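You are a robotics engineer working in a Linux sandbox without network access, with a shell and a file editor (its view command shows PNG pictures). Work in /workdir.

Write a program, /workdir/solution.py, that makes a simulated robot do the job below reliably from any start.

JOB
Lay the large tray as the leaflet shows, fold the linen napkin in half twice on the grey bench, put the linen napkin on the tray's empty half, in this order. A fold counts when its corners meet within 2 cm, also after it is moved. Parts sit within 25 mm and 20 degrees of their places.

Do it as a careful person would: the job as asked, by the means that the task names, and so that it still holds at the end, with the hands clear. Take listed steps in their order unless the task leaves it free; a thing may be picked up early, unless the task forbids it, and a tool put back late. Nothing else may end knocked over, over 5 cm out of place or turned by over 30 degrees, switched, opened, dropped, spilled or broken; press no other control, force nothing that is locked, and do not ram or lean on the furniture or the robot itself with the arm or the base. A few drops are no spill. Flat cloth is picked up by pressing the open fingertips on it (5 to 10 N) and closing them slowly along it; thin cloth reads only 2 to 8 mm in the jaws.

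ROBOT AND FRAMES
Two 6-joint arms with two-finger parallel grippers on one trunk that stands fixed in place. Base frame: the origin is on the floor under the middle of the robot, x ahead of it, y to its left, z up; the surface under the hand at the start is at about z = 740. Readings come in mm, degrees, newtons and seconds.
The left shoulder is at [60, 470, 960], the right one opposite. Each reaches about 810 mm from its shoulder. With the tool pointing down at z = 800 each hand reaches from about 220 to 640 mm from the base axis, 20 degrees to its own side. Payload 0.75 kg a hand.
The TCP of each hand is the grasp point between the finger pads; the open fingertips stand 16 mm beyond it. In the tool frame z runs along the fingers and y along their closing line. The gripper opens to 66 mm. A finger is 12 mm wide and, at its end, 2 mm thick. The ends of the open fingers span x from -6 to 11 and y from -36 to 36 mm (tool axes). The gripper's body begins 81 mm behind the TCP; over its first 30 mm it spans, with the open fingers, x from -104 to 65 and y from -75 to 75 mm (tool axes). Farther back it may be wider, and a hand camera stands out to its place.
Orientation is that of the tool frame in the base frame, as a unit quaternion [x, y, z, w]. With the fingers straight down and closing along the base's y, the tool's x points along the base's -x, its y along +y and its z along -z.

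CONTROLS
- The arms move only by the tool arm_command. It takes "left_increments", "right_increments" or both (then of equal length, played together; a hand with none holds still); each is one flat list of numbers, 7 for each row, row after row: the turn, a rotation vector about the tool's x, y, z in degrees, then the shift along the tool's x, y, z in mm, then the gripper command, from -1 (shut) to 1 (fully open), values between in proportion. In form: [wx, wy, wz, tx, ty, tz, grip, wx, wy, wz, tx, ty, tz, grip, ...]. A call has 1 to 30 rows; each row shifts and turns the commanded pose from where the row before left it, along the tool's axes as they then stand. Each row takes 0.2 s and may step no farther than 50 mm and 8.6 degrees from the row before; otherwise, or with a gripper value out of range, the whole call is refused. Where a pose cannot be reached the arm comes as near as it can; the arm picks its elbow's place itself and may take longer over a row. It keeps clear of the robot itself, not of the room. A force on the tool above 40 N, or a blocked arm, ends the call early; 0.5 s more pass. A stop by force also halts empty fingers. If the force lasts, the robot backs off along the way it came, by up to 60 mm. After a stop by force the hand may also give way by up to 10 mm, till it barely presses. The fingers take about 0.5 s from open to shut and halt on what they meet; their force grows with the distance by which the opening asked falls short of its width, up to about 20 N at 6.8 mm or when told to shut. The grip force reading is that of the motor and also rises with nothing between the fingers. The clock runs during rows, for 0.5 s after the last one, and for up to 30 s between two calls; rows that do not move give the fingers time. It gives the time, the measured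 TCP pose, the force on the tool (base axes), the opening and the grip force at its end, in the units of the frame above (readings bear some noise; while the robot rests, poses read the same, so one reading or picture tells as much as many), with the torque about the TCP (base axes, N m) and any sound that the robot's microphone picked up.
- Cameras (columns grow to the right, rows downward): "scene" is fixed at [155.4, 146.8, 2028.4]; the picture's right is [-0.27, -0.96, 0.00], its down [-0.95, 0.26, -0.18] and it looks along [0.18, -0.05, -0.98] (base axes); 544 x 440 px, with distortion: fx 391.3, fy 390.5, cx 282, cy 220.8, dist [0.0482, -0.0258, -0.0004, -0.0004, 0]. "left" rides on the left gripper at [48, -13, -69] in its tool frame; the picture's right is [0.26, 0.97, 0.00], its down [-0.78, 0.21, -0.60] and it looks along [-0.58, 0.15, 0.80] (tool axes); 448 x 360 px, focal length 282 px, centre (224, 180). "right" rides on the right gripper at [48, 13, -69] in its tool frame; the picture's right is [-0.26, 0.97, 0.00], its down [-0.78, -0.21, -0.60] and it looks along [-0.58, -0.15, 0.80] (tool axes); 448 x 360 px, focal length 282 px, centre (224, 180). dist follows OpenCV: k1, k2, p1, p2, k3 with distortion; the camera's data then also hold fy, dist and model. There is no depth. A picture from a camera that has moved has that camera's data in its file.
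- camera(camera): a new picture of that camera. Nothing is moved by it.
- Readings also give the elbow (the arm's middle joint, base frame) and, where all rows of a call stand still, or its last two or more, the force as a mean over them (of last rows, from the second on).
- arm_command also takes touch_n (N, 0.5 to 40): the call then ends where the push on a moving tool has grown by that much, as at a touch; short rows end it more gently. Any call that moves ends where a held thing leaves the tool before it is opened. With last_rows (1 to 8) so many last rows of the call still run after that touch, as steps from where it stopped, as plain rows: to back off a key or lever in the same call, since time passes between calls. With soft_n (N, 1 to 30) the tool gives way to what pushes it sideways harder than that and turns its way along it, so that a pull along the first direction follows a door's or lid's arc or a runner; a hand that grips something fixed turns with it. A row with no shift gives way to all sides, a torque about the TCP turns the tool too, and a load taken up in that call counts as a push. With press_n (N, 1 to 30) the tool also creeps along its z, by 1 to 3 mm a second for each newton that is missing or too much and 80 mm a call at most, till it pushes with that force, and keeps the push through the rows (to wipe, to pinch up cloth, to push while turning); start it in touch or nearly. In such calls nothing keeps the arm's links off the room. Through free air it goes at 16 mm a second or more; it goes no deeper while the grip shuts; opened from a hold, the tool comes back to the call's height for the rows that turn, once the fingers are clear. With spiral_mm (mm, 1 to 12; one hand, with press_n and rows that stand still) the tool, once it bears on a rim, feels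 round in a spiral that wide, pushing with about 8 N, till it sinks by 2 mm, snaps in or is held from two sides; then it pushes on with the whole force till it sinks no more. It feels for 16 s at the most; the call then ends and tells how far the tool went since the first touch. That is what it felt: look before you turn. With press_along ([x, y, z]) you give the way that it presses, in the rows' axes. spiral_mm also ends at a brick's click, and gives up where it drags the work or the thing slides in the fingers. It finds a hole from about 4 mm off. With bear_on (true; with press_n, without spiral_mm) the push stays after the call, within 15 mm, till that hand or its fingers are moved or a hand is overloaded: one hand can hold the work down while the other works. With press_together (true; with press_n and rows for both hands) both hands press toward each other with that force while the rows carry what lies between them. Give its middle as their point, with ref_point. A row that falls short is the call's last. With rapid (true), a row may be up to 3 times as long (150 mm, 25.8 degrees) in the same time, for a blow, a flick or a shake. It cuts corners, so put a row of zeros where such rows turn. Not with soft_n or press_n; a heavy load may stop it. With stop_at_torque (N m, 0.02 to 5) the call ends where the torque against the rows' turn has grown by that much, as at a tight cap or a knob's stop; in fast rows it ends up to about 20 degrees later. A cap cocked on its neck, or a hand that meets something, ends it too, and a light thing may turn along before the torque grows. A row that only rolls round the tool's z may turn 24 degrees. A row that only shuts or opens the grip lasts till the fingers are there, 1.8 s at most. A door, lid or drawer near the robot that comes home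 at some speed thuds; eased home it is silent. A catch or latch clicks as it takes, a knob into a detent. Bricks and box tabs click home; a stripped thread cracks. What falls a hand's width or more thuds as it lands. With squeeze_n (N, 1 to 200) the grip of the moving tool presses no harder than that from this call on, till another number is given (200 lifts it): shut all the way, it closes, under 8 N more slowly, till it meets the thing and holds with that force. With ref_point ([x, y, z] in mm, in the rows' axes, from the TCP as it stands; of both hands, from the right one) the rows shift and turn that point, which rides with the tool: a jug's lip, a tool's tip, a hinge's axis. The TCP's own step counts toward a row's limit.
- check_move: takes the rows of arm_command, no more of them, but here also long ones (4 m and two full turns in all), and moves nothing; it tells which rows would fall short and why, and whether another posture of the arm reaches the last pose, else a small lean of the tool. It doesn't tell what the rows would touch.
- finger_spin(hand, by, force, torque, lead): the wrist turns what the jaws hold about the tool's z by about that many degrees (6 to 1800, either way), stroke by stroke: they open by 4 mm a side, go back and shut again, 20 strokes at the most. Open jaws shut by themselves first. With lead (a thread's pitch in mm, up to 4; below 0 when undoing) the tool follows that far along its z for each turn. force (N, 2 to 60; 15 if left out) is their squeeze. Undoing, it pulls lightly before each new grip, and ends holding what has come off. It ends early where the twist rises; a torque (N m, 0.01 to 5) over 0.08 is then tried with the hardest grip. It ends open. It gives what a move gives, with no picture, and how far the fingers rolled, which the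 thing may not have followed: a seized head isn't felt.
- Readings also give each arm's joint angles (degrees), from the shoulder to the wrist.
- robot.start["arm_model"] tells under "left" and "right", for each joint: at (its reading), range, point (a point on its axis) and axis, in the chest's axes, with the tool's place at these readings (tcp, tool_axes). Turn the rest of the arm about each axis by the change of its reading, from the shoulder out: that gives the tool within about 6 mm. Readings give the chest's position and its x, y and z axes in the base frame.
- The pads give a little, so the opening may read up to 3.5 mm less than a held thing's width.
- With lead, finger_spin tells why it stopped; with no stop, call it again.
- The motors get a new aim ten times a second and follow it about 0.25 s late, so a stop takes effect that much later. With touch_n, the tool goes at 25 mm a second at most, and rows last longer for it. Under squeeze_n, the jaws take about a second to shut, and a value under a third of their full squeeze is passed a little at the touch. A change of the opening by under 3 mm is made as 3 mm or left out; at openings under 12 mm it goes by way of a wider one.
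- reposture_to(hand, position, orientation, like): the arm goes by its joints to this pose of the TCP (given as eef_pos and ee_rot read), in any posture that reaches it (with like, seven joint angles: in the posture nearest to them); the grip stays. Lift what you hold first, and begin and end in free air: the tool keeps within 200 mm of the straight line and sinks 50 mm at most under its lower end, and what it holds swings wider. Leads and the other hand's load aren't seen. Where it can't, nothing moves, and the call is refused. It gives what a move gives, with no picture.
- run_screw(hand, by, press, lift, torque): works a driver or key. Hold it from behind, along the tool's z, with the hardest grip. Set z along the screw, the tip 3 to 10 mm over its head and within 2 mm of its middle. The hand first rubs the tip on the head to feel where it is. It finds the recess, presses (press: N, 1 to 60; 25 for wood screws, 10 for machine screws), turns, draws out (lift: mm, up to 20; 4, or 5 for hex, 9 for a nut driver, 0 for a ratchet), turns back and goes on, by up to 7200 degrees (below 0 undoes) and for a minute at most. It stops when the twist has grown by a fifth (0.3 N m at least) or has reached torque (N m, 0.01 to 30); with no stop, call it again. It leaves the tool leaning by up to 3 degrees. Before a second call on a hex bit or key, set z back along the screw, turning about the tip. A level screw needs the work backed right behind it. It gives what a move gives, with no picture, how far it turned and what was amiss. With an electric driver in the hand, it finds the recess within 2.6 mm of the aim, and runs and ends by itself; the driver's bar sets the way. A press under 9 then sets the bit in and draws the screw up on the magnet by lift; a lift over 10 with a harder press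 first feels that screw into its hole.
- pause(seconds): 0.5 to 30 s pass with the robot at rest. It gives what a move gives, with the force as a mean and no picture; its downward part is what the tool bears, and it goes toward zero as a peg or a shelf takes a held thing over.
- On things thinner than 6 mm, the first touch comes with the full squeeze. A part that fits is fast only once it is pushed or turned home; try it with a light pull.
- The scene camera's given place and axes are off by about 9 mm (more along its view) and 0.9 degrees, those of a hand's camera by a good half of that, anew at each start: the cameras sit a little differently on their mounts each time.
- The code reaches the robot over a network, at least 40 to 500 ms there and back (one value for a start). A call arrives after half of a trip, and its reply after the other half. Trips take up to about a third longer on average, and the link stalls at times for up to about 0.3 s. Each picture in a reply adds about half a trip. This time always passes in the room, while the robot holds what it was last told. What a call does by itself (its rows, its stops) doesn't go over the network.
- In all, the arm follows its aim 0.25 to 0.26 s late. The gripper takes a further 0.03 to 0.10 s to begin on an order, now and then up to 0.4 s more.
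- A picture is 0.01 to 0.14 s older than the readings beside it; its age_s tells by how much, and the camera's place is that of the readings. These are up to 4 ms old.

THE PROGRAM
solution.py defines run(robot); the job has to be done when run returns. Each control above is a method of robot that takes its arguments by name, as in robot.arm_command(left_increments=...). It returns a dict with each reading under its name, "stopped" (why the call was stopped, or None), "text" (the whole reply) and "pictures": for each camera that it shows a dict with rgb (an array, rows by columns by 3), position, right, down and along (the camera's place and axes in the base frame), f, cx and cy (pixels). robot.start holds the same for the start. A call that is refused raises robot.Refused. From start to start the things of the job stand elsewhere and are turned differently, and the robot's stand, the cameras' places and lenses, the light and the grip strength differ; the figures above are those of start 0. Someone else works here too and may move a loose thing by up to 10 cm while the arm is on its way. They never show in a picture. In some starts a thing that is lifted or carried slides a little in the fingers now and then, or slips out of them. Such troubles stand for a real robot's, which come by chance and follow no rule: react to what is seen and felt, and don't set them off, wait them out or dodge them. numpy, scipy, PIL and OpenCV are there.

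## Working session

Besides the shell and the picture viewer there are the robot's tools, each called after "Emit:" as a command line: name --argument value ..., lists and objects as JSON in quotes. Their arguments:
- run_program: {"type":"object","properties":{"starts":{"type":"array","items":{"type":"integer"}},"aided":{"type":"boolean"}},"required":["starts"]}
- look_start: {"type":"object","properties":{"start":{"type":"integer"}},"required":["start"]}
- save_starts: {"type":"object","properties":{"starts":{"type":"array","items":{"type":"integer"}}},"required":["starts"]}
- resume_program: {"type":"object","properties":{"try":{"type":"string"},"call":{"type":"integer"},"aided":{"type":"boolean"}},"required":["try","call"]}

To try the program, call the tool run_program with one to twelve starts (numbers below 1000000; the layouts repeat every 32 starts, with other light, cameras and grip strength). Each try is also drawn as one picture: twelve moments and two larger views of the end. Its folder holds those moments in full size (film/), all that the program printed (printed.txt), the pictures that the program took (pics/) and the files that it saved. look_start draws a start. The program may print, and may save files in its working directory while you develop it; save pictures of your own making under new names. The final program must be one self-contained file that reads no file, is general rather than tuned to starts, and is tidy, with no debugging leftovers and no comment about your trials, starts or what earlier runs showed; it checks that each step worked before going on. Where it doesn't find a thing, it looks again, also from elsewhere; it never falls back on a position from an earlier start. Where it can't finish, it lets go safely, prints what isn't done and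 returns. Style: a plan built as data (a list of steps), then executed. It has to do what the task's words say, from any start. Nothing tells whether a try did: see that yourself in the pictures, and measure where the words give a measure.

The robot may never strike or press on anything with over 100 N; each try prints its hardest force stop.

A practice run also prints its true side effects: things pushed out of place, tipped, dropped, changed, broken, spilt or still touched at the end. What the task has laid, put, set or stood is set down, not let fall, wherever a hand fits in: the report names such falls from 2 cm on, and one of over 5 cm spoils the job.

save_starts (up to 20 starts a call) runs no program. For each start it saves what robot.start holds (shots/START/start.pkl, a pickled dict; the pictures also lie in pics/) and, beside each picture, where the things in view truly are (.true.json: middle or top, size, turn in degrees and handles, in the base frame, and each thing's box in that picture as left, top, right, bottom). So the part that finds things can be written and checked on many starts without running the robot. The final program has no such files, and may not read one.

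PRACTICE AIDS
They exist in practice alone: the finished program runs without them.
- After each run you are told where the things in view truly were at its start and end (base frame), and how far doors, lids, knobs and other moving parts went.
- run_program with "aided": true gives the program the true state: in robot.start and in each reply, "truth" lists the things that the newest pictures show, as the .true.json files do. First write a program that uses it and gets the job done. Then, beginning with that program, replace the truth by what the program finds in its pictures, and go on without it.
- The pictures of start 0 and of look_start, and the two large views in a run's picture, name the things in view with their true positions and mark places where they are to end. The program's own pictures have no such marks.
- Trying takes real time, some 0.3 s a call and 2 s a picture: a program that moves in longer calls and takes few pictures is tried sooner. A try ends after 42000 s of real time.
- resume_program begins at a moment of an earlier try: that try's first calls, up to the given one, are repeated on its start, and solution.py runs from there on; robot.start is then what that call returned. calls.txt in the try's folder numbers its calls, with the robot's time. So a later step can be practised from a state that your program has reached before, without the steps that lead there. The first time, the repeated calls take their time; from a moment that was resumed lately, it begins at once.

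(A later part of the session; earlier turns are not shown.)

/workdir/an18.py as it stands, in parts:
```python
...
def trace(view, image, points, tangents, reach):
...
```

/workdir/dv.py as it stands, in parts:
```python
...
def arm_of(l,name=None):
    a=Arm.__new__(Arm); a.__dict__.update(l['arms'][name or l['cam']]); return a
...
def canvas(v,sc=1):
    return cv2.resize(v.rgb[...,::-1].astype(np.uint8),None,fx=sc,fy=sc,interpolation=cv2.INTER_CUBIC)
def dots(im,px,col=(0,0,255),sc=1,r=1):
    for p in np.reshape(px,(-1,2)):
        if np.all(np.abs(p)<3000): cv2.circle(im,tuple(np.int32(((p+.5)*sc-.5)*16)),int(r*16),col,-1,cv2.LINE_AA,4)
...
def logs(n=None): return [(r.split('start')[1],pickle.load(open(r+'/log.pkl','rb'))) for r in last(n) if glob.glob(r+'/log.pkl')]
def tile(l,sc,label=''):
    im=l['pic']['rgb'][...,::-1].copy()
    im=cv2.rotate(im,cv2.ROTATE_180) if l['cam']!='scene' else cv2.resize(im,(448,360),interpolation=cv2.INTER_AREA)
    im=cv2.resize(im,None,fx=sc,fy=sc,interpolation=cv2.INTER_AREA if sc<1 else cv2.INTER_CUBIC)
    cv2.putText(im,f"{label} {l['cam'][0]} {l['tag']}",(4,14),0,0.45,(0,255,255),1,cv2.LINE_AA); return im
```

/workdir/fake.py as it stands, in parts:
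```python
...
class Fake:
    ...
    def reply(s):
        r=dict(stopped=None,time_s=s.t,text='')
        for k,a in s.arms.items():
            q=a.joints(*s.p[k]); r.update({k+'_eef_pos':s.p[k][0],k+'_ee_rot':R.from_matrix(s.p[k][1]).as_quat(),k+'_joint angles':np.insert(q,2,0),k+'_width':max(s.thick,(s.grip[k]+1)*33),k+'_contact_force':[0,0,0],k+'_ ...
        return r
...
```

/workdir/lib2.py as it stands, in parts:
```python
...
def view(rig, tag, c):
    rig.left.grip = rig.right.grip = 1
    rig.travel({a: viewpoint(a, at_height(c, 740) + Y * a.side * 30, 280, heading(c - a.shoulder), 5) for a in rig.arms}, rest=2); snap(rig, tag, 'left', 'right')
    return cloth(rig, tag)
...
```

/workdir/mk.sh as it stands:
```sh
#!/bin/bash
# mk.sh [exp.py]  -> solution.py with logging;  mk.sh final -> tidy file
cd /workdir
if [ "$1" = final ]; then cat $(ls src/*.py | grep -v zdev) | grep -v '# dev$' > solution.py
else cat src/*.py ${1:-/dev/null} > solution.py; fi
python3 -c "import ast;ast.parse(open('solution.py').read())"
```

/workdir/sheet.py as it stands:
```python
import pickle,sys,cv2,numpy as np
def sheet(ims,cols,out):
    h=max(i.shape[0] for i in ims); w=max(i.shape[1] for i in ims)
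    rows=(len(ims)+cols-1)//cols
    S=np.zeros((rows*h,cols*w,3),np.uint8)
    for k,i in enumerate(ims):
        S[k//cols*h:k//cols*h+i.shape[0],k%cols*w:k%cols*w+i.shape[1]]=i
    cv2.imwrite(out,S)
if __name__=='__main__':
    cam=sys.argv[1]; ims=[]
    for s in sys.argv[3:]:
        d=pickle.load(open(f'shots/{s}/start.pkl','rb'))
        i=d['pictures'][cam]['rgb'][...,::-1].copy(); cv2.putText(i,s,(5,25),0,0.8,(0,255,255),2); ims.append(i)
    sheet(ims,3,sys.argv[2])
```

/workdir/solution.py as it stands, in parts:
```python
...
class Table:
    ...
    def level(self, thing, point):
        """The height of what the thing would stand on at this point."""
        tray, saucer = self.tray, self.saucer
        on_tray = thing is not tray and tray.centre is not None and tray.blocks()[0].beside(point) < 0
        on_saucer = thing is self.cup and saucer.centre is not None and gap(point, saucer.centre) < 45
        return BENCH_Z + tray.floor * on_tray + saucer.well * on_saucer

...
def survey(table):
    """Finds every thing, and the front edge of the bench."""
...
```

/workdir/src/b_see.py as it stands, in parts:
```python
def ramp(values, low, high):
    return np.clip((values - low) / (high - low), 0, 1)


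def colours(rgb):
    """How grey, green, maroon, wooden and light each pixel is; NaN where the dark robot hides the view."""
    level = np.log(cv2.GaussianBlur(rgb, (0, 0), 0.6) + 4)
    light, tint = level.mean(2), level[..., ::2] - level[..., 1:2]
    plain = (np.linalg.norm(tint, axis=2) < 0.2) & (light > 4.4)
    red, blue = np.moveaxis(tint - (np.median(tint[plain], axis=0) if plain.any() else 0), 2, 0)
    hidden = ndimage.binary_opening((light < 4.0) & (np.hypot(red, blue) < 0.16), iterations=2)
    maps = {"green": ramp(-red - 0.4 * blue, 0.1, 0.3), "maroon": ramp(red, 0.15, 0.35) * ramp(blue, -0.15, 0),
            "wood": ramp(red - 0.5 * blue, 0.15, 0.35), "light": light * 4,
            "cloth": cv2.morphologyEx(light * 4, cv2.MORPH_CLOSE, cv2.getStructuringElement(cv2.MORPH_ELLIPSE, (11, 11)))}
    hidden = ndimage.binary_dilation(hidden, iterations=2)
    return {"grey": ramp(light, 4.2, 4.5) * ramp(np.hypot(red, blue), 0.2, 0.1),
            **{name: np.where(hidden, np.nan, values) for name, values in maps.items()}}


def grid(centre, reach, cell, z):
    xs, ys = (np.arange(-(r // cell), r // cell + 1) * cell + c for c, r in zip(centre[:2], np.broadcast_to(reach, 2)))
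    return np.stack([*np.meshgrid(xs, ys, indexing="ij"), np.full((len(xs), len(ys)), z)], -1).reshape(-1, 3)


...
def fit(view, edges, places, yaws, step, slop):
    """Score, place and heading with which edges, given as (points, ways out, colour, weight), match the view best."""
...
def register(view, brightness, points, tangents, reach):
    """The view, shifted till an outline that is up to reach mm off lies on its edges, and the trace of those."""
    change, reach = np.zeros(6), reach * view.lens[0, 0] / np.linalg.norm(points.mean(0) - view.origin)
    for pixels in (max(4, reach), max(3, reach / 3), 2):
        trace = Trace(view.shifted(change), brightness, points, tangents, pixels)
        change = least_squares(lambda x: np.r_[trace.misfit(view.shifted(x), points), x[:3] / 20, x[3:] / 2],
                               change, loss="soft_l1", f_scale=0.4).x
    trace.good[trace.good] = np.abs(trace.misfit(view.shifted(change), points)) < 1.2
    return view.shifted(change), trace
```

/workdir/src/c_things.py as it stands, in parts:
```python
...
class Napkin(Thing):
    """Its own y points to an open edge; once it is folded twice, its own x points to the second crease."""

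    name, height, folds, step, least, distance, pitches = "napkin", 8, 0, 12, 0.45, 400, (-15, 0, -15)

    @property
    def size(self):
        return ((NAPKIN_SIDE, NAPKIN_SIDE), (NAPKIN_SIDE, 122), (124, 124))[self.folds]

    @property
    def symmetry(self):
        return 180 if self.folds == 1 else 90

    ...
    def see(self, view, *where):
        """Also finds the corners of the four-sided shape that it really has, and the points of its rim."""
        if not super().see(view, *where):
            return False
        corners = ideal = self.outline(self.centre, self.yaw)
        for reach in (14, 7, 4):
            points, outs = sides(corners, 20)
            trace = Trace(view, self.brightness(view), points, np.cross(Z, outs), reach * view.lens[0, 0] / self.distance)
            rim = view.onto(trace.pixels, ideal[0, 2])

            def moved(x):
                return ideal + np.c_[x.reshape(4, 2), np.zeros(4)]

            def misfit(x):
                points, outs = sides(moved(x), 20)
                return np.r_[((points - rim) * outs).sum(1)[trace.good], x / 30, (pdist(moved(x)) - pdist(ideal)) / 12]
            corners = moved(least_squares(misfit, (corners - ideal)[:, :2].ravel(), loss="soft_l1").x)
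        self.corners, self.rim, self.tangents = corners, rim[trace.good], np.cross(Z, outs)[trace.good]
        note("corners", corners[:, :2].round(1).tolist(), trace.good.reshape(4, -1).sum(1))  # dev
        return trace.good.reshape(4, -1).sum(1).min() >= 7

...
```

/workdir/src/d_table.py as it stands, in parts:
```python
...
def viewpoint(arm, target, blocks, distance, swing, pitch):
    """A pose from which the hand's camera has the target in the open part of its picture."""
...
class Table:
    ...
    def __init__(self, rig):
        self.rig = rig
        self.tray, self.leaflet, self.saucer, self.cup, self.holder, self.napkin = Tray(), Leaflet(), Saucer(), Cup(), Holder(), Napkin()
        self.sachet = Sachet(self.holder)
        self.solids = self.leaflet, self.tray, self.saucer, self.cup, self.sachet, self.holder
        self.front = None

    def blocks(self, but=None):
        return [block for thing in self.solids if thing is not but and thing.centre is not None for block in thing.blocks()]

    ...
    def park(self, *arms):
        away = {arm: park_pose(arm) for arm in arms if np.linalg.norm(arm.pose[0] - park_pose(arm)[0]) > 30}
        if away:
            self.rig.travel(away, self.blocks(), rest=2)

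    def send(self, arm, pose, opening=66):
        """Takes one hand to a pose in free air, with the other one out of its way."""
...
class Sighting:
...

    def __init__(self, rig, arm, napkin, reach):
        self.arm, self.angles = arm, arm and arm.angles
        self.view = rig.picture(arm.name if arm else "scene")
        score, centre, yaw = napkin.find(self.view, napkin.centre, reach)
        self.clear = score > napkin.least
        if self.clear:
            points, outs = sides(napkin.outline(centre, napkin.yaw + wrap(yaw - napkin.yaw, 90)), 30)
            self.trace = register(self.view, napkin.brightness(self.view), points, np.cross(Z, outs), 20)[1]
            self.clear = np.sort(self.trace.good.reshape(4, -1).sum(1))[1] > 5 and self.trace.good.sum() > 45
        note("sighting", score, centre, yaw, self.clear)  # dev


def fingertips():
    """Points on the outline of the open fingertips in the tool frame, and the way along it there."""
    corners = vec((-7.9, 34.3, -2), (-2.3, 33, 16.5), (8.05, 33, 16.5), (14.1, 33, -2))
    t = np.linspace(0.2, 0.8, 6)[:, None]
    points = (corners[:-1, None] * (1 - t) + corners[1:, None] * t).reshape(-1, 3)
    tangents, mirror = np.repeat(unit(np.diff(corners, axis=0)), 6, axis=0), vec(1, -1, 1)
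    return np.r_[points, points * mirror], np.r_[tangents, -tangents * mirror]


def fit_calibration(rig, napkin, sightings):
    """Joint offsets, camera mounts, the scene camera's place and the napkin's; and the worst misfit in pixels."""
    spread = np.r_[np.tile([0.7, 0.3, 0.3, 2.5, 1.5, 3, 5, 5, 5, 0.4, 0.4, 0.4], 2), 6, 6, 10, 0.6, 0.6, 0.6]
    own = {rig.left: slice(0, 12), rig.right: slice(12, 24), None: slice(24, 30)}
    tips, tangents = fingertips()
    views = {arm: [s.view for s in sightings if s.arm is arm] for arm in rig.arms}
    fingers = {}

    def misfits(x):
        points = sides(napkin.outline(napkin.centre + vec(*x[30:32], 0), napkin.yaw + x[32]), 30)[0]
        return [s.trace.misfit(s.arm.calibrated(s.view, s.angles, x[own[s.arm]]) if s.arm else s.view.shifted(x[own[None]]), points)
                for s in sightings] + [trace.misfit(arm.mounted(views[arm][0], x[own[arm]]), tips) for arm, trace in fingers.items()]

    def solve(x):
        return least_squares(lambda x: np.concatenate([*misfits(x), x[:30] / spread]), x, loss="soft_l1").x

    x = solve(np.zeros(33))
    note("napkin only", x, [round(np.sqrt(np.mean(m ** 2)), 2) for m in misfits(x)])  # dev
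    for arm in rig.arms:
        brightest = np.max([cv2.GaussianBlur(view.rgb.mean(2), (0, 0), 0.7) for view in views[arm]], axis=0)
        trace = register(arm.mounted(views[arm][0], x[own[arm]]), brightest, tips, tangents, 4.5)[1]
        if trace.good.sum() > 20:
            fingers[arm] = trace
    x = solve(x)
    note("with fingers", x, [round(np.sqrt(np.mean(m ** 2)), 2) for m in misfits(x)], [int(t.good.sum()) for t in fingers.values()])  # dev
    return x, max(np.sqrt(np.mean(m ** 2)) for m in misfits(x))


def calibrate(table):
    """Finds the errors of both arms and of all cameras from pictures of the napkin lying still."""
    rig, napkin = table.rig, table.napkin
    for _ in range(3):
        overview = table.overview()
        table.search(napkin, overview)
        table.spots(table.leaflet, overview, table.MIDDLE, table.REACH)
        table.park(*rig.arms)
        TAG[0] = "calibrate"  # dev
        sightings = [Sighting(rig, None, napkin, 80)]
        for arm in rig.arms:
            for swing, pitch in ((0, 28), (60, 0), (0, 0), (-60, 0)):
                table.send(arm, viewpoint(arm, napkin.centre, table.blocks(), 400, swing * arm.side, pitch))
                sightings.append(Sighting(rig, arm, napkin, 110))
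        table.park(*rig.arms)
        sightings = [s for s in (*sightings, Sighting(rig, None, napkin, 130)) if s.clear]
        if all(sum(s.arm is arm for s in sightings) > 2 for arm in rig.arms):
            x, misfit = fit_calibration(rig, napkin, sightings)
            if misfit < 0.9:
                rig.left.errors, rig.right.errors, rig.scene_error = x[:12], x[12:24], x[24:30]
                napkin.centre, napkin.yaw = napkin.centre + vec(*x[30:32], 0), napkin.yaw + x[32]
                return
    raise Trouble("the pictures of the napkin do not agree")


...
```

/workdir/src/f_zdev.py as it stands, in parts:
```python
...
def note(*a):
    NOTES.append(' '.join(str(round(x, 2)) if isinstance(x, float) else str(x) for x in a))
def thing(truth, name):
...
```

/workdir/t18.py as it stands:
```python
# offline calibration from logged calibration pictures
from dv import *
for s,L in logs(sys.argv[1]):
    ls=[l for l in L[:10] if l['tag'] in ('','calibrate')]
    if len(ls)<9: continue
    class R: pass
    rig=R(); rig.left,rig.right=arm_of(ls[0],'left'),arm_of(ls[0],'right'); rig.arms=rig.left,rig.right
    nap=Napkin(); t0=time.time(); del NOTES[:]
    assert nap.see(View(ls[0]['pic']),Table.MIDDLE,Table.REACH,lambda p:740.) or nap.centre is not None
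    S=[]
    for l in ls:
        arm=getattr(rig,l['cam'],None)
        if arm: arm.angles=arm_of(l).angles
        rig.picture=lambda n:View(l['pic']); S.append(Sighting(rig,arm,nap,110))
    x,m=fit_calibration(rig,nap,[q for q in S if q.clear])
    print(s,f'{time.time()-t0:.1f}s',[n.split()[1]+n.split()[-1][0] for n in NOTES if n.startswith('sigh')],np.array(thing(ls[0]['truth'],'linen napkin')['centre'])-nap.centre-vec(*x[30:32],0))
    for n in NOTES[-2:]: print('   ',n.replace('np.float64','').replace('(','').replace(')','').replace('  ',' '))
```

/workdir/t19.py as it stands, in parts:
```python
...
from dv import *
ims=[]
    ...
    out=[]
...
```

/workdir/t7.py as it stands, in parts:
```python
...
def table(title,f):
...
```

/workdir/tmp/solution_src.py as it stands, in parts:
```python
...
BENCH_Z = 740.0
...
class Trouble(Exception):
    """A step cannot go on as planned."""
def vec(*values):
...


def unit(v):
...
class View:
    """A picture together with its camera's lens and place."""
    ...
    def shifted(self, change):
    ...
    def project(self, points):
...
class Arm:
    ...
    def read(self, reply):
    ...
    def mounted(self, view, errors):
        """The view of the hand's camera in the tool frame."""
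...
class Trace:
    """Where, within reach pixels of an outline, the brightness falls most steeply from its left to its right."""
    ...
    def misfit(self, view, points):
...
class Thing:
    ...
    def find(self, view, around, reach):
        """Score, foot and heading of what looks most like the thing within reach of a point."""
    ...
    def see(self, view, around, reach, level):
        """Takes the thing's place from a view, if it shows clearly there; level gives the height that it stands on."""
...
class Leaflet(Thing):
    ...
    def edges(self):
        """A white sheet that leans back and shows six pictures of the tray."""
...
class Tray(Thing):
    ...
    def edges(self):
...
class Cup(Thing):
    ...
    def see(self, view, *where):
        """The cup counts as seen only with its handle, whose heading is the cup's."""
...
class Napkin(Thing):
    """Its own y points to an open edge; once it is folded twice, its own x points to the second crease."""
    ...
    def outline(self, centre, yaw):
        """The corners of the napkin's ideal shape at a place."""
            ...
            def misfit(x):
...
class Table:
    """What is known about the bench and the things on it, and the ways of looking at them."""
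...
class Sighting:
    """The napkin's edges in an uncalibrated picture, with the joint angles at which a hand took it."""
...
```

View /workdir/tmp/a.png

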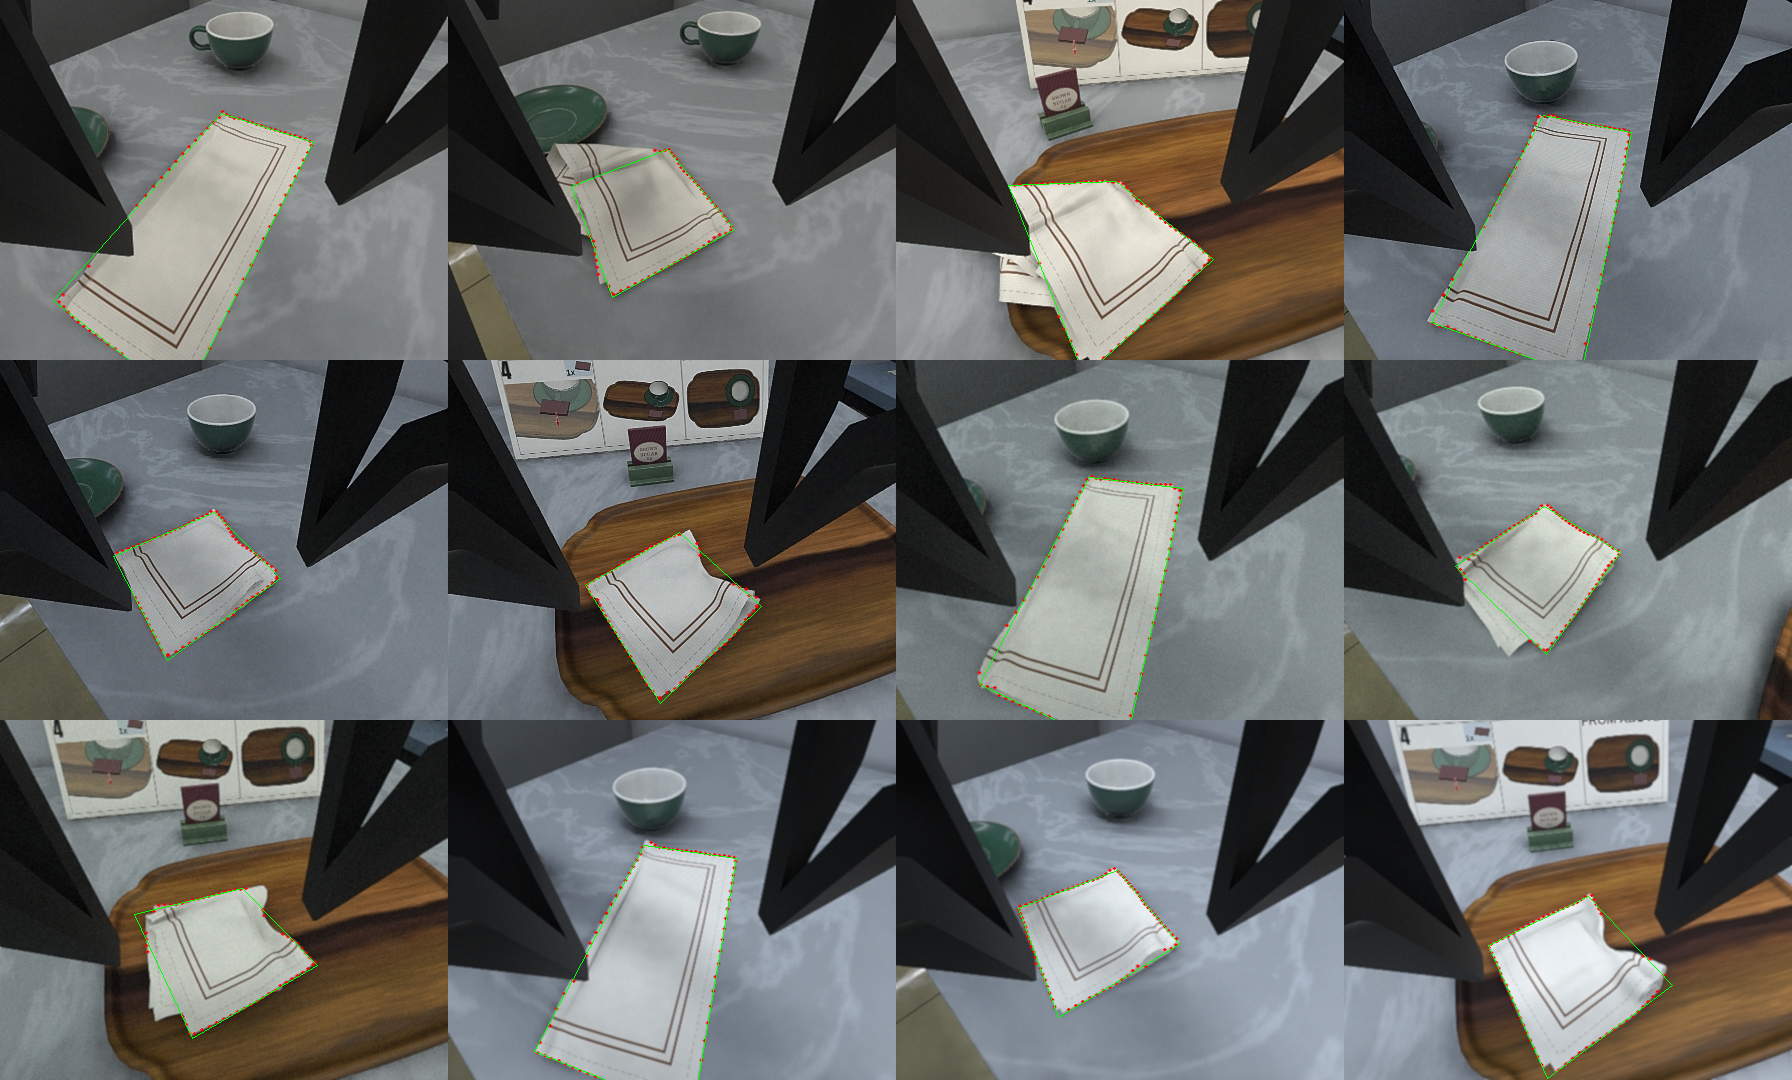

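```bash
cd /workdir && cat > an19.py <<'E'
from dv import *
def model(m,side):
    P=[];T=[]
    for k,sg in enumerate((1,-1)):
        n=m[6*k:6*k+6]; c=A([(n[0],33,-2),(n[1],33,n[2]),(n[3],33,n[4]),(n[5],33,-2)])*vec(1,sg*side,1); t=np.linspace(.2,.8,6)[:,None]
        P.append((c[:-1,None]*(1-t)+c[1:,None]*t).reshape(-1,3)); T.append(np.repeat(unit(np.diff(c,axis=0)),6,0)*sg*side)
    return np.concatenate(P),np.concatenate(T)
cams=[]
for run in ('028','027'):
  for s,L in logs(run):
    if run=='027' and s in('0','1','11'): continue
    for cam in ('left','right'):
        ls=[l for l in L if l['cam']==cam and arm_of(l).width>65 and not l['tag'].startswith('hover')][:6]
        if not ls: continue
        v=arm_of(ls[0]).mounted(View(ls[0]['pic']),arm_of(ls[0]).errors)
        cams.append((s+cam[0],v,np.max([cv2.GaussianBlur(l['pic']['rgb'].mean(2),(0,0),.7) for l in ls],0),1 if cam=='left' else -1))
x=np.r_[[-7.,-2.3,16.5,8,16.5,14]*2,np.zeros(3*len(cams))]
sh=lambda x,k:np.r_[x[12+3*k:15+3*k],0,0,0]
for reach in (12,6,3,2):
    E=[Trace(v.shifted(sh(x,k)),im,*model(x,sd),reach) for k,(n,v,im,sd) in enumerate(cams)]
    def res(x): return [e.misfit(v.shifted(sh(x,k)),model(x,sd)[0]) for k,((n,v,im,sd),e) in enumerate(zip(cams,E))]
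    x=least_squares(lambda x:np.concatenate([*res(x),x[12:]/3,(x[[2,4,8,10]]-16.3)*3]),x,loss='soft_l1',f_scale=.5).x
    print(x[:12].round(2).tolist(),np.mean([e.good.mean() for e in E]))
print([round(float(np.sqrt(np.mean(r**2))),2) for r in res(x)])
S=x[12:].reshape(-1,3)*[[1,c[3],1] for c in cams]; print(S.mean(0),S.std(0),np.abs(S).max(0))
E
python3 an19.py
```

```text
[-5.77, -1.97, 16.03, 8.17, 16.02, 13.87, -4.5, -2.71, 17.68, 7.77, 17.35, 14.78] 0.9347222222222221
[-5.83, -1.98, 15.91, 8.15, 15.95, 13.81, -4.57, -2.76, 17.34, 7.81, 17.04, 14.84] 0.945138888888889
[-5.92, -2.0, 16.02, 8.12, 16.03, 13.8, -4.43, -2.54, 17.04, 7.94, 16.73, 14.85] 0.9472222222222222
[-5.92, -2.03, 16.12, 8.13, 16.1, 13.84, -4.23, -2.35, 16.77, 8.08, 16.46, 14.96] 0.9486111111111111
[0.28, 0.45, 0.73, 0.54, 0.87, 0.66, 0.54, 0.3, 0.36, 0.39, 0.77, 0.54, 0.44, 0.33, 0.68, 0.18, 0.31, 0.32, 0.44, 0.34, 0.19, 0.72, 0.9, 0.51, 0.39, 0.62, 0.56, 0.34, 0.28, 0.28, 0.15, 0.47, 0.64, 0.53, 0.61, 0.32, 0.67, 0.87, 0.21, 0.51]
[-0.1  0.4 -0. ] [2.  1.5 2.9] [ 6.7  4.9 12.3]
```

```bash
cd /workdir && python3 - <<'E'
s=open('src/d_table.py').read()
old=s[s.index('def fingertips'):s.index('def fit_calibration')]
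new='''def fingertips(arm):
    """Points in the tool frame on the outline that the open fingertips show the hand's camera, and the way along it."""
    far = vec((-5.9, 33, -2), (-2.0, 33, 16.2), (8.1, 33, 16.2), (13.9, 33, -2))
    near = vec((15.0, -33, -2), (8.1, -33, 16.4), (-2.3, -33, 16.5), (-4.2, -33, -2))
    starts, ends = (np.r_[far[part], near[part]] * vec(1, arm.side, 1) for part in (slice(0, 3), slice(1, 4)))
    t = np.linspace(0.2, 0.8, 6)[:, None, None]
    return (starts + (ends - starts) * t).reshape(-1, 3), np.tile(unit(ends - starts) * arm.side, (6, 1))


'''
s=s.replace(old,new)
s=s.replace("    tips, tangents = fingertips()\n","")
s=s.replace('''        return [s.trace.misfit(s.arm.calibrated(s.view, s.angles, x[own[s.arm]]) if s.arm else s.view.shifted(x[own[None]]), points)
                for s in sightings] + [trace.misfit(arm.mounted(views[arm][0], x[own[arm]]), tips) for arm, trace in fingers.items()]
''','''        return ([s.trace.misfit(s.calibrated(x[own[s.arm]]), points) for s in sightings]
                + [trace.misfit(arm.mounted(views[arm][0], x[own[arm]]), fingertips(arm)[0]) for arm, trace in fingers.items()])
''')
s=s.replace("brightest, tips, tangents, 4.5)[1]\n        if trace.good.sum() > 20:","brightest, *fingertips(arm), 6)[1]\n        if trace.good.sum() > 27:")
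s=s.replace('''        self.clear = score > napkin.least
''','''        self.clear = score > 0.2
''')
s=s.replace('''        note("sighting", score, centre, yaw, self.clear)  # dev
''','''        note("sighting", score, centre, yaw, self.clear)  # dev

    def calibrated(self, errors):
        return self.arm.calibrated(self.view, self.angles, errors) if self.arm else self.view.shifted(errors)
''')
open('src/d_table.py','w').write(s)
s=open('src/c_things.py').read()
s=s.replace('''    name, height, folds, step, least, distance, pitches = "napkin", 8, 0, 12, 0.45, 400, (-15, 0, -15)
''','''    name, height, folds = "napkin", 8, 0
    step, least, slop, distance, pitches = 12, 0.5, 7, 400, (-15, 0, -15)
''').replace(".sum(1).min() >= 7",".sum(1).min() > 4")
open('src/c_things.py','w').write(s)
s=open('src/f_zdev.py').read()
s=s.replace("str(round(x, 2)) if isinstance(x, float) else str(x)","str(round(float(x), 2)) if isinstance(x, (float, np.floating)) else str(x).replace('np.float64', '')")
open('src/f_zdev.py','w').write(s)
E
python3 t18.py 028; python3 t19.py | cut -c1-150; K=napkin python3 t16.py 0 1 2 3 4 5 6 7 8 9 10 11 12 13 14 15 | paste - - - -
```

```text
2 5.2s ['1.0T', '0.81T', '0.85T', '0.74T', '0.71T', '0.36T', '0.77T', '0.54T', '0.56T'] [1.5 0.5 0. ]
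    napkin only [ 0.9 -0.1 0.2 -1.6 -0.2 3.6 1.1 1.  2.3 0.2 0.1 -0.1 0.2 0.4 -0.7 -0.8 1.8 -0.3 -3.2 7.4 4.5 0.4 0.4 -0. -0.9 2.6 7.8 1. -0.2 0.1 8. 24.7 0. ] [0.26, 0.22, 0.21, 0.19, 0.28, 9.94, 0.34, 0.32, 0.45]
    with fingers [ 0.7 -0.1 0.3 -1.6 -0.3 2.7 0.1 2.7 1.7 0.4 0.2 -0.6 0.1 0.5 -0.6 -0.8 1.5 -0.9 -4.5 6.1 2.6 0.1 0.5 0.6 -0.3 2.6 7.2 1. -0.3 -0.1 9.8 25.2 -0.1] [0.26, 0.22, 0.22, 0.21, 0.28, 10.18, 0.37, 0.25, 0.48, 0.21, 0.29] [36, 36]
4 5.1s ['1.0T', '0.58T', '0.68T', '0.54T', '0.46F', '0.53T', '0.75T', '0.77T', '0.85T'] [-2.4 -5.3  0. ]
    napkin only [ 0.3 0.3 0. -2.9 1.1 -0.3 -6.  5.8 8.1 -0.1 -0.1 -0.  0.5 0.1 -0.1 0.5 -1.4 -4.5 2.7 0.5 -1.8 0.1 0. -0. -2.  0.7 15.5 0.1 0.  1.4 -5.6 13.3 1.4] [0.15, 0.22, 0.21, 0.22, 0.22, 0.16, 0.23, 0.27]
    with fingers [ 0.2 0.2 0.2 -2.9 0.8 0.1 -7.7 6.4 8.7 -0.  0.1 0.3 0.4 -0.  0.1 0.5 -1.5 -4.6 2.2 -0.8 -1.2 0.  0.1 -0.1 -1.5 0.3 15.5 0.1 -0.  1.4 -4.1 12.3 1.4] [0.14, 0.28, 0.29, 0.23, 0.22, 0.19, 0.23, 0.27, 0.42, 0.26] [35, 36]
6 4.8s ['1.0T', '0.79T', '0.75T', '0.69T', '0.79T', '0.65T', '0.84T', '0.7T', '0.69T'] [-3.4 -0.8  0. ]
    napkin only [ -0.5 -0.1 -0.2  0.7  0.4 -1.6  3.8 -3.1 -4.4 -0.  0.7  0.  0.1 -0.1 -0.1  0.5 -1.  3.5 -1.3 -0.4  0.8  0.2  0.5  0.  -1.  -2.2  1.7 -0.7  0.2  0.6 -8.9 -13.  0.7] [0.18, 0.22, 0.23, 0.16, 0.3, 0.26, 0.25, 0.2, 0.28]
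    with fingers [ -0.5 -0.2 -0.2  0.7  0.3 -2.  3.2 -2.9 -4.4 -0.  0.8 -0.2  0.1 -0.2  0.  0.6 -1.  3.7 -1.5  0.5  1.6  0.3  0.5 -0.1 -1.1 -2.1  1.6 -0.6  0.2  0.5 -8.6 -13.2  0.5] [0.17, 0.26, 0.22, 0.17, 0.31, 0.26, 0.24, 0.22, 0.26, 0.31, 0.18] [36, 36]
7 5.3s ['1.0T', '0.39T', '0.55T', '0.6T', '0.81T', '0.56T', '0.46T', '0.72T', '0.55T'] [5.1 2.3 0. ]
    napkin only [-0.5 -0.2 0.1 2.  1.2 1.1 -0.8 -1.5 -0.7 0.5 0.6 -0.  1.7 0.  0.3 -4.5 1.3 -0.7 0.7 -4.8 -0.8 -0.5 0.1 0. -1.6 -1.2 4.8 -0.1 0.1 0.5 -3.9 1.2 0.5] [0.16, 0.22, 0.22, 0.17, 0.21, 0.31, 0.23, 0.27, 0.3]
    with fingers [-0.6 -0.3 0.2 2.  1.1 0.5 -1.5 0.9 0.8 0.7 0.7 -0.2 1.5 -0.2 0.5 -4.5 1.1 -0.4 -0.8 -5.3 -0.7 -0.6 0.3 -0.1 -1.4 -0.9 4.5 -0.  0.1 0.2 -2.1 0.5 0.2] [0.16, 0.29, 0.26, 0.16, 0.26, 0.32, 0.2, 0.29, 0.32, 0.24, 0.25] [36, 36]
8 5.1s ['0.88T', '0.66T', '0.56T', '0.74T', '0.52T', '0.42T', '0.47T', '0.59T', '0.91T'] [-1.   1.6  0. ]
    napkin only [ -0.6 -0.6  0.3  2.7 -0.4  2.9  1.5  0.2  0.9 -0.3  0.2 -0.  -1.3 -0.1  0.3  1.5  0.7 -0.5 -0.3 -4.4  5.2 -0.1  0.1  0.  3.3  0.7 -30.4  0.2  0.1  0.4 -6.7  9.4  0.6] [0.26, 0.22, 0.28, 0.25, 1.57, 0.27, 0.22, 0.24, 0.34]
    with fingers [ -0.8 -0.4  0.1  2.7 -0.3  2.5  1.5 -0.8 -0.5 -0.4  0.2 -0.3 -1.3 -0.4  0.7  1.6  0.5 -0.5 -3.2 -2.9  5.6  0.1  0.5  0.  3.9  1. -30.6  0.3  0.  0.4 -5.8 10.4  0.6] [0.26, 0.28, 0.26, 0.29, 1.6, 0.32, 0.36, 0.21, 0.3, 0.22, 0.26] [36, 36]
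15 5.2s ['0.63T', '0.39T', '0.56T', '0.5T', '0.89T', '0.47T', '0.61T', '0.69T', '0.89T'] [ 1.9 -2.   0. ]
    napkin only [ -0.6 -0.1 -0.1  0.9  1.5  2.  -7.1 -1.2  7.1 -0.1  0.1 -0.  0.5 -0.1  0.3 -0.2 -1.  -1.  1.2 -3.7 -2.7 -0.5 -0.4 -0.  -2.2 -2.6  1.2 -0.3  0.2  1.6 -42.4 -0.5  1.8] [0.21, 0.34, 0.29, 0.23, 0.32, 0.18, 0.17, 0.19, 0.23]
    with fingers [ -0.6 -0.3  0.1  0.9  1.4  2.  -8.2  0.2  7.5 -0.1  0.3  0.4  0.5 -0.3  0.5 -0.2 -1.  -1.  0.8 -1.9 -1.3 -0.3 -0.4  0.3 -3.  -2.4  1.  -0.2  0.3  1.4 -41.7 -0.7  1.4] [0.21, 0.37, 0.24, 0.22, 0.36, 0.2, 0.19, 0.19, 0.25, 0.4, 0.23] [36, 36]
0 end1 True 0.82 [15 12 18 20] | end2 False 0.68 [ 3  7 20 20] | end3 False 0.57 [ 7 18 19  3]
1 end1 True 0.88 [18 13 19 20] | end2 True 0.7 [19 11 20 20] | end3 True 0.88 [20 20  8 20]
11 end1 True 0.81 [16 11 18 20] | end2 True 0.77 [20 18 17 16] | end3 True 0.8 [18  8  8 20]
32 
33 end1 True 0.85 [18 11 19 20] | end2 True 0.68 [20  6 20 20] | end3 True 0.76 [ 6 20 11 18]
43 end1 True 0.83 [17 13 19 20] | end2 True 0.97 [20 19 18 20] | end3 True 0.83 [19 19 11 20]
64 end1 True 0.58 [16 12 15 19] | end2 True 0.74 [20 17 17 20] | end3 True 0.64 [19  5 10 20]
65 end1 True 0.65 [19  9 18 19] | end2 True 0.83 [20 19 17 20] | end3 True 0.91 [19 18  8 20]
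96 end1 True 0.73 [16  8 17 20] | end2 True 0.84 [20 17 18 16] | end3 True 0.81 [17 16  7 20]
97 end1 True 0.77 [19  9 19 20] | end2 True 0.88 [18 18 17 18] | end3 True 0.88 [19 17  7 20]
128 end1 True 0.81 [16 11 18 20] | end2 True 0.87 [20 18 19 16] | end3 True 0.72 [17 19 13 19]
129 end1 True 0.77 [19  8 18 20] | end2 False 0.71 [20 20 20  0] | end3 False 0.0 e
0 napk 0.96/0.37 e22 1.0s	1 napk 1.00/0.33 e15	2 napk 1.00/0.41 e28	3 napk 0.92/0.44 e11
4 napk 1.00/0.46 e10	5 napk 1.00/0.36 e7	6 napk 0.66/0.47 e19	7 napk 0.69/0.45 e4
8 napk 0.73/0.42 e15	9 napk 1.00/0.36 e28	10 napk 0.90/0.39 e23	11 napk 0.75/0.37 e14
12 napk 0.84/0.32 e27	13 napk 0.90/0.36 e19	14 napk 0.87/0.43 e28	15 napk 0.84/0.55 e40Traceback (most recent call last):
  File "/workdir/t19.py", line 16, in <module>
    sheet(ims,4,'tmp/a.png')
    ~~~~~^^^^^^^^^^^^^^^^^^^
  File "/workdir/sheet.py", line 3, in sheet
    h=max(i.shape[0] for i in ims); w=max(i.shape[1] for i in ims)
ValueError: max() iterable argument is empty
```

```bash
cd /workdir && cat > t20.py <<'E'
from dv import *
ims=[]
for s,L in logs('028'):
    if s not in('2','8','4'): continue
    ls=L[:9]
    class R: pass
    rig=R(); rig.left,rig.right=arm_of(ls[0],'left'),arm_of(ls[0],'right')
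    nap=Napkin(); nap.see(View(ls[0]['pic']),Table.MIDDLE,Table.REACH,lambda p:740.)
    for i in dict(zip('284',((5,7,1),(4,5,7),(4,3))))[s]:
        l=ls[i]; arm=getattr(rig,l['cam'],None); rig.picture=lambda n:View(l['pic']); S=Sighting(rig,arm,nap,110)
        im=canvas(S.view); dots(im,S.trace.pixels[S.trace.good]); sc,c,y=nap.find(S.view,nap.centre,110); cv2.polylines(im,[np.int32(S.view.project(nap.outline(c,y)))],True,(0,255,0),1); ims.append(im[::-1,::-1])
sheet(ims,4,'tmp/a.png')
E
python3 t20.py
```

```text
(no output)
```

View /workdir/tmp/a.png

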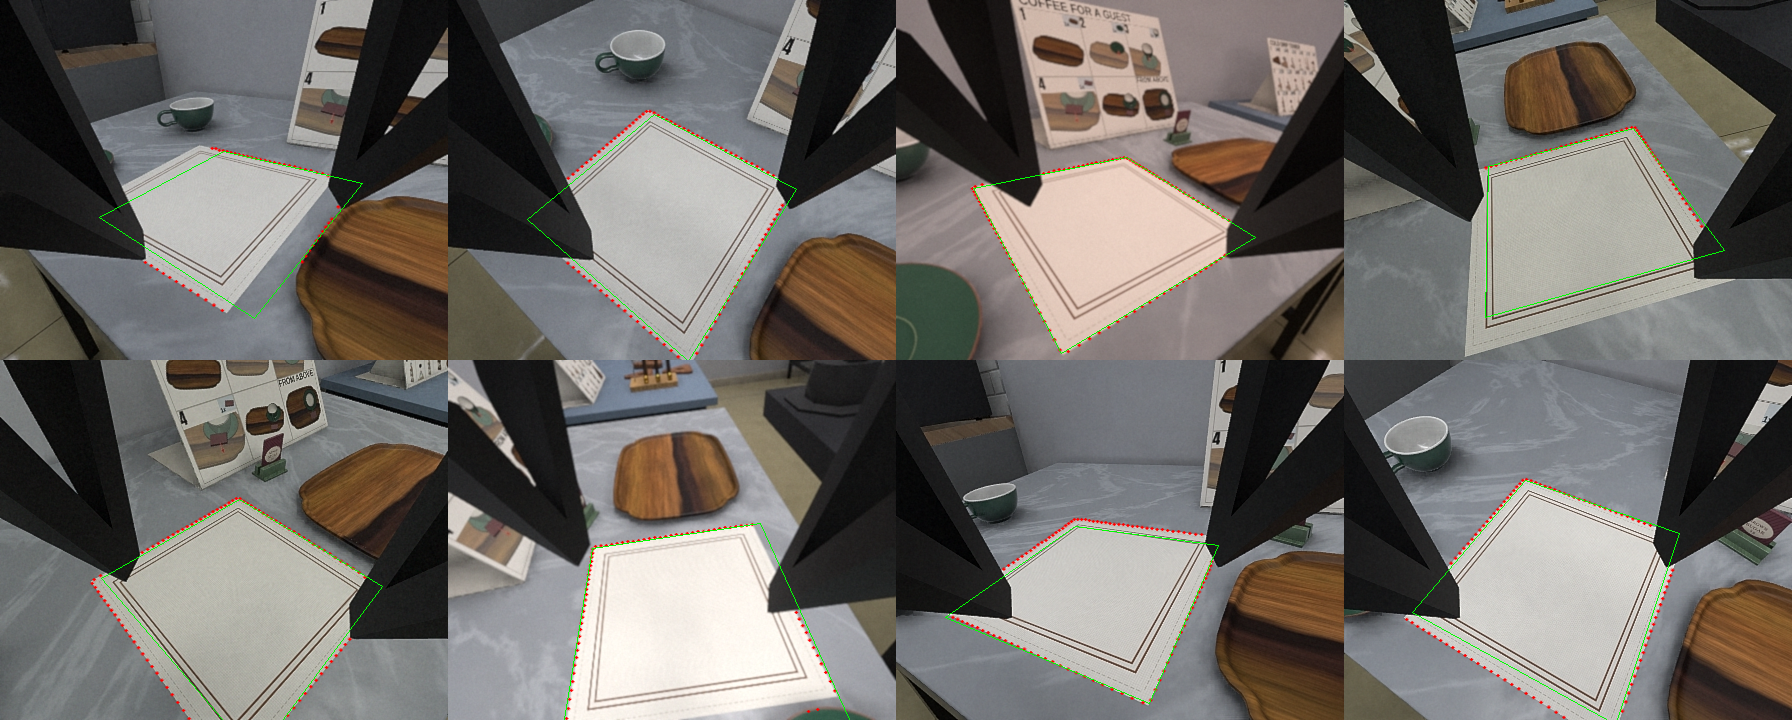

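```bash
cd /workdir && python3 - <<'E'
s=open('src/b_see.py').read()
old=s[s.index('    red, blue = np.moveaxis'):s.index('    hidden = ndimage.binary_dilation')]
new='''    plain |= not plain.any()
    red, blue = np.moveaxis(tint - np.median(tint[plain], axis=0), 2, 0)
    hidden = ndimage.binary_opening((light < 4.0) & (np.hypot(red, blue) < 0.16), iterations=2)
    unstriped = cv2.morphologyEx(light, cv2.MORPH_CLOSE, cv2.getStructuringElement(cv2.MORPH_ELLIPSE, (11, 11)))
    maps = {"green": ramp(-red - 0.4 * blue, 0.1, 0.3), "maroon": ramp(red, 0.15, 0.35) * ramp(blue, -0.15, 0),
            "wood": ramp(red - 0.5 * blue, 0.15, 0.35), "light": light * 4,
            "cloth": np.maximum(unstriped, np.percentile(light[plain], 15)) * 4}
'''
s=s.replace(old,new)
s=s.replace("for pixels in (max(4, reach), max(3, reach / 3), 2):","for pixels in (max(4, reach), max(4, reach / 2), max(3, reach / 4), 2):")
open('src/b_see.py','w').write(s)
s=open('src/d_table.py').read()
s=s.replace("score, centre, yaw = napkin.find(self.view, napkin.centre, reach)","score, centre, yaw = fit(self.view, napkin.edges(), grid(napkin.centre, 130, 20, BENCH_Z), np.arange(0, 90.0, 6), 24, 24)")
s=s.replace("def __init__(self, rig, arm, napkin, reach):","def __init__(self, rig, arm, napkin):")
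s=s.replace("self.clear = score > 0.2","self.centre, self.clear = centre, score > 0.35").replace("np.cross(Z, outs), 20)[1]","np.cross(Z, outs), 32)[1]")
s=s.replace('''    return x, max(np.sqrt(np.mean(m ** 2)) for m in misfits(x))''','''    return x, vec(*[np.sqrt(np.mean(m ** 2)) for m in misfits(x)[:len(sightings)]])''')
s=s.replace("the napkin's; and the worst misfit in pixels.","the napkin's; and each sighting's misfit in pixels.")
old=s[s.index('        sightings = [Sighting(rig, None'):s.index('    raise Trouble("the pictures of the napkin')]
new='''        sightings = [Sighting(rig, None, napkin)]
        for arm in rig.arms:
            for swing, pitch in ((0, 28), (60, 0), (0, 0), (-60, 0), (20, -18)):
                table.send(arm, viewpoint(arm, napkin.centre, table.blocks(), 400, swing * arm.side, pitch))
                sightings.append(Sighting(rig, arm, napkin))
        table.park(*rig.arms)
        first, last = sightings[0], Sighting(rig, None, napkin)
        if first.clear and last.clear and np.median(np.linalg.norm(first.trace.pixels - last.trace.pixels, axis=1)) > 1.5:
            continue
        sightings = [s for s in sightings if s.clear]
        while all(sum(s.arm is arm for s in sightings) > 2 for arm in rig.arms):
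            x, misfits = fit_calibration(rig, napkin, sightings)
            if misfits.max() < 0.7:
                rig.left.errors, rig.right.errors, rig.scene_error = x[:12], x[12:24], x[24:30]
                napkin.centre, napkin.yaw = napkin.centre + vec(*x[30:32], 0), napkin.yaw + x[32]
                return
            del sightings[misfits.argmax()]
'''
s=s.replace(old,new).replace("self.centre, self.clear = centre, score > 0.35","self.clear = score > 0.35")
open('src/d_table.py','w').write(s)
E
sed -i 's/Sighting(rig,arm,nap,110)/Sighting(rig,arm,nap)/' t18.py t20.py; sed -i 's/for n in NOTES\[-2:\]/for n in NOTES[-1:]/' t18.py
python3 t18.py 028 | sed 's/with fingers \[[^]]*\]//'; python3 t18.py 027| sed 's/with fingers \[[^]]*\]//';  python3 t18.py 026 | sed 's/with fingers \[[^]]*\]//'; python3 t18.py 016 | sed 's/with fingers \[[^]]*\]//'; python3 t19.py 1 | cut -c1-150; K=napkin python3 t16.py 0 1 2 3 4 5 6 7 8 9 10 11 12 13 14 15 | paste - - - -
```

```text
2 6.2s ['1.0T', '0.77T', '0.85T', '0.68T', '0.6T', '0.66T', '0.69T', '0.71T', '0.81T'] [2.2 1.2 0. ]
     [0.24, 0.21, 0.23, 0.2, 0.26, 0.31, 0.43, 0.25, 0.3, 0.23, 0.29] [36, 36]
4 5.4s ['1.0T', '0.69T', '0.71T', '0.64T', '0.62T', '0.73T', '0.69T', '0.68T', '0.62T'] [-1.9 -5.8  0. ]
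     [0.15, 0.25, 0.3, 0.22, 0.25, 0.22, 0.2, 0.21, 0.27, 0.53, 0.29] [36, 36]
6 5.4s ['1.0T', '0.71T', '0.69T', '0.62T', '0.78T', '0.71T', '0.72T', '0.64T', '0.58T'] [-3.4 -0.9  0. ]
     [0.18, 0.27, 0.23, 0.17, 0.31, 0.26, 0.24, 0.24, 0.27, 0.3, 0.2] [36, 36]
7 4.7s ['1.0T', '0.6T', '0.77T', '0.72T', '0.76T', '0.71T', '0.63T', '0.66T', '0.81T'] [5.2 2.2 0. ]
     [0.16, 0.29, 0.27, 0.17, 0.27, 0.3, 0.23, 0.27, 0.32, 0.23, 0.24] [36, 36]
8 5.0s ['1.0T', '0.69T', '0.73T', '0.69T', '0.6T', '0.69T', '0.71T', '0.69T', '0.67T'] [-1.6  2.3  0. ]
     [0.26, 0.3, 0.24, 0.25, 0.32, 0.34, 0.35, 0.2, 0.3, 0.26, 0.28] [36, 36]
15 5.3s ['0.66T', '0.65T', '0.62T', '0.68T', '0.9T', '0.62T', '0.6T', '0.6T', '0.54T'] [ 1.9 -2.   0. ]
     [0.22, 0.38, 0.23, 0.23, 0.36, 0.19, 0.19, 0.18, 0.25, 0.37, 0.25] [36, 36]
0 5.0s ['0.97T', '0.69T', '0.77T', '0.75T', '0.73T', '0.81T', '0.79T', '0.75T', '0.65T'] [ 1.2 -1.3  0. ]
     [0.23, 0.21, 0.21, 0.16, 0.25, 0.23, 0.2, 0.22, 0.24, 0.28, 0.27] [36, 36]
32 5.2s ['1.0T', '0.73T', '0.81T', '0.73T', '0.66T', '0.75T', '0.73T', '0.71T', '0.67T'] [ 1.2 -2.3  0. ]
     [0.25, 0.32, 0.31, 0.18, 0.28, 0.2, 0.25, 0.25, 0.29, 0.24, 0.24] [36, 36]
64 4.2s ['1.0T', '0.71T', '0.71T', '0.62T', '0.72T', '0.58T', '0.69T', '0.56T', '0.54T'] [ 0.3 -1.4  0. ]
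     [0.14, 0.23, 0.26, 0.18, 0.26, 0.23, 0.21, 0.22, 0.27, 0.28, 0.25] [36, 36]
96 5.0s ['0.98T', '0.67T', '0.77T', '0.64T', '0.65T', '0.62T', '0.67T', '0.62T', '0.58T'] [ 0.5 -2.4  0. ]
     [0.16, 0.25, 0.27, 0.24, 0.3, 0.22, 0.2, 0.2, 0.29, 0.79, 0.45] [36, 36]
128 4.7s ['1.0T', '0.69T', '0.71T', '0.64T', '0.66T', '0.64T', '0.73T', '0.62T', '0.56T'] [ 0.4 -2.5  0. ]
     [0.21, 0.32, 0.32, 0.17, 0.31, 0.28, 0.23, 0.17, 0.27, 0.69, 0.26] [35, 36]
0 end1 True 0.82 [15 12 18 20] | end2 False 0.67 [ 4  9 20 20] | end3 False 0.57 [ 9 18 19  3]
1 end1 True 0.88 [18 13 19 20] | end2 True 0.7 [19 12 20 20] | end3 True 0.87 [20 20 10 20]
11 end1 True 0.81 [16 11 18 20] | end2 True 0.78 [20 18 18 17] | end3 True 0.68 [16 14  8 20]
32 
33 end1 True 0.85 [18 11 19 20] | end2 True 0.67 [20  6 20 20] | end3 True 0.72 [19  7  6 19]
43 end1 True 0.83 [17 13 19 20] | end2 True 0.97 [20 19 18 20] | end3 True 0.69 [19 19 10 20]
64 end1 True 0.54 [16 12 15 19] | end2 True 0.74 [20 17 17 20] | end3 False 0.61 [19  3 11 20]
65 end1 True 0.65 [19  9 18 19] | end2 True 0.82 [20 19 16 20] | end3 True 0.83 [19 17  8 20]
96 end1 True 0.73 [16  8 17 20] | end2 True 0.84 [20 16 18 16] | end3 True 0.75 [16 17  9 20]
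97 end1 True 0.77 [19  9 19 20] | end2 True 0.88 [17 18 18 18] | end3 True 0.84 [18 19  9 20]
128 end1 True 0.81 [16 11 18 20] | end2 True 0.82 [20 18 19 16] | end3 False 0.64 [16 14  4 16]
129 end1 True 0.79 [19  8 18 20] | end2 False 0.71 [20 19 20  0] | end3 False 0.0 e
0 napk 0.96/0.37 e22 1.1s	1 napk 1.00/0.31 e15	2 napk 1.00/0.38 e28	3 napk 0.91/0.41 e11
4 napk 1.00/0.32 e10	5 napk 1.00/0.32 e7	6 napk 0.67/0.48 e20	7 napk 0.69/0.41 e4
8 napk 0.73/0.37 e15	9 napk 1.00/0.31 e28	10 napk 0.90/0.30 e23	11 napk 0.75/0.36 e14
12 napk 0.84/0.29 e27	13 napk 0.90/0.37 e19	14 napk 0.87/0.42 e28	15 napk 0.88/0.37 e41
```

```bash
cd /workdir && cat > dry.py <<'E'
"""Kinematic dry run of solution.py with perception replaced by the start's truth and the program's own beliefs."""
import sys,os,time
from fake import *
for n in sys.argv[1:]:
    G={'__name__':'sol'}; exec(compile(open('solution.py').read(),'solution.py','exec'),G)
    f=Fake(int(n),G); T=f.start['truth']; A=np.array
    def see(self,th,view,around,reach):
        if th.centre is None:
            p=G['true_place'](T,th.name); b=G['thing'](T,'grey bench')['top']
            if th.name=='tray': p=A([b[0]-170,b[1]-265,740.]),0.
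            if th.name=='leaflet' and not p: p=A([780,b[1]-250,740.]),0.
            if th.name=='napkin': c=A(G['thing'](T,'linen napkin')['own_corners']); p=p[0],G['wrap'](G['heading'](c[0]-c[1]),90)
            th.centre,th.yaw=p[0],G['wrap'](p[1],th.symmetry)
            if th.name=='sugar sachet': th.holder.centre,th.holder.yaw=th.centre,th.yaw
        th.centre=G['at_height'](th.centre,self.level(th,th.centre))
        if th.name=='napkin': th.corners=th.outline(th.centre,th.yaw)
        return True
    G['Table'].see=see; G['still_there']=lambda *a:True; G['Napkin'].as_seen=lambda s,v,p:p
    G['calibrate']=lambda t:see(t,t.napkin,0,0,0); survey=G['survey']
    def sv(t): survey(t); t.front=t.tray.centre[0]-190
    G['survey']=sv; G['report']=lambda *a:0
    os.chdir('tmp'); t0=time.time(); G['run'](f); os.chdir('..')
    print(n,'t',round(f.t),'calls',f.calls,f'cpu {time.time()-t0:.0f}')
    for x in G['NOTES']:
        if x.startswith(('Trace','plan','TROUBLE','option')): print('    ',x.split('tool')[0][:900 if x[0]=='T' else 150])
E
sed -i "s/k+'_finger_force':0}/k+'_finger_force':10}/" fake.py; ./mk.sh; python3 dry.py 0 3
```

```text
CRASH   ~~~~^^^^^^^
  File "solution.py", line 1412, in run
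    done(table, name)  # dev
    ~~~~^^^^^^^^^^^^^
  File "solution.py", line 1320, in done
    note('RESULT', name, table.rig.reply['time_s'], extra)
                         ^^^^^^^^^^^^^^^
AttributeError: 'Rig' object has no attribute 'reply'

0 t 0 calls 0 cpu 0
     Traceback (most recent call last):
  File "solution.py", line 1286, in run
    try: main(robot)
         ~~~~^^^^^^^
  File "solution.py", line 1412, in run
    done(table, name)  # dev
    ~~~~^^^^^^^^^^^^^
  File "solution.py", line 1320, in done
    note('RESULT', name, table.rig.reply['time_s'], extra)
                         ^^^^^^^^^^^^^^^
AttributeError: 'Rig' object has no attribute 'reply'

CRASH   ~~~~^^^^^^^
  File "solution.py", line 1412, in run
    done(table, name)  # dev
    ~~~~^^^^^^^^^^^^^
  File "solution.py", line 1320, in done
    note('RESULT', name, table.rig.reply['time_s'], extra)
                         ^^^^^^^^^^^^^^^
AttributeError: 'Rig' object has no attribute 'reply'

3 t 0 calls 0 cpu 0
     Traceback (most recent call last):
  File "solution.py", line 1286, in run
    try: main(robot)
         ~~~~^^^^^^^
  File "solution.py", line 1412, in run
    done(table, name)  # dev
    ~~~~^^^^^^^^^^^^^
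  File "solution.py", line 1320, in done
    note('RESULT', name, table.rig.reply['time_s'], extra)
                         ^^^^^^^^^^^^^^^
AttributeError: 'Rig' object has no attribute 'reply'
```

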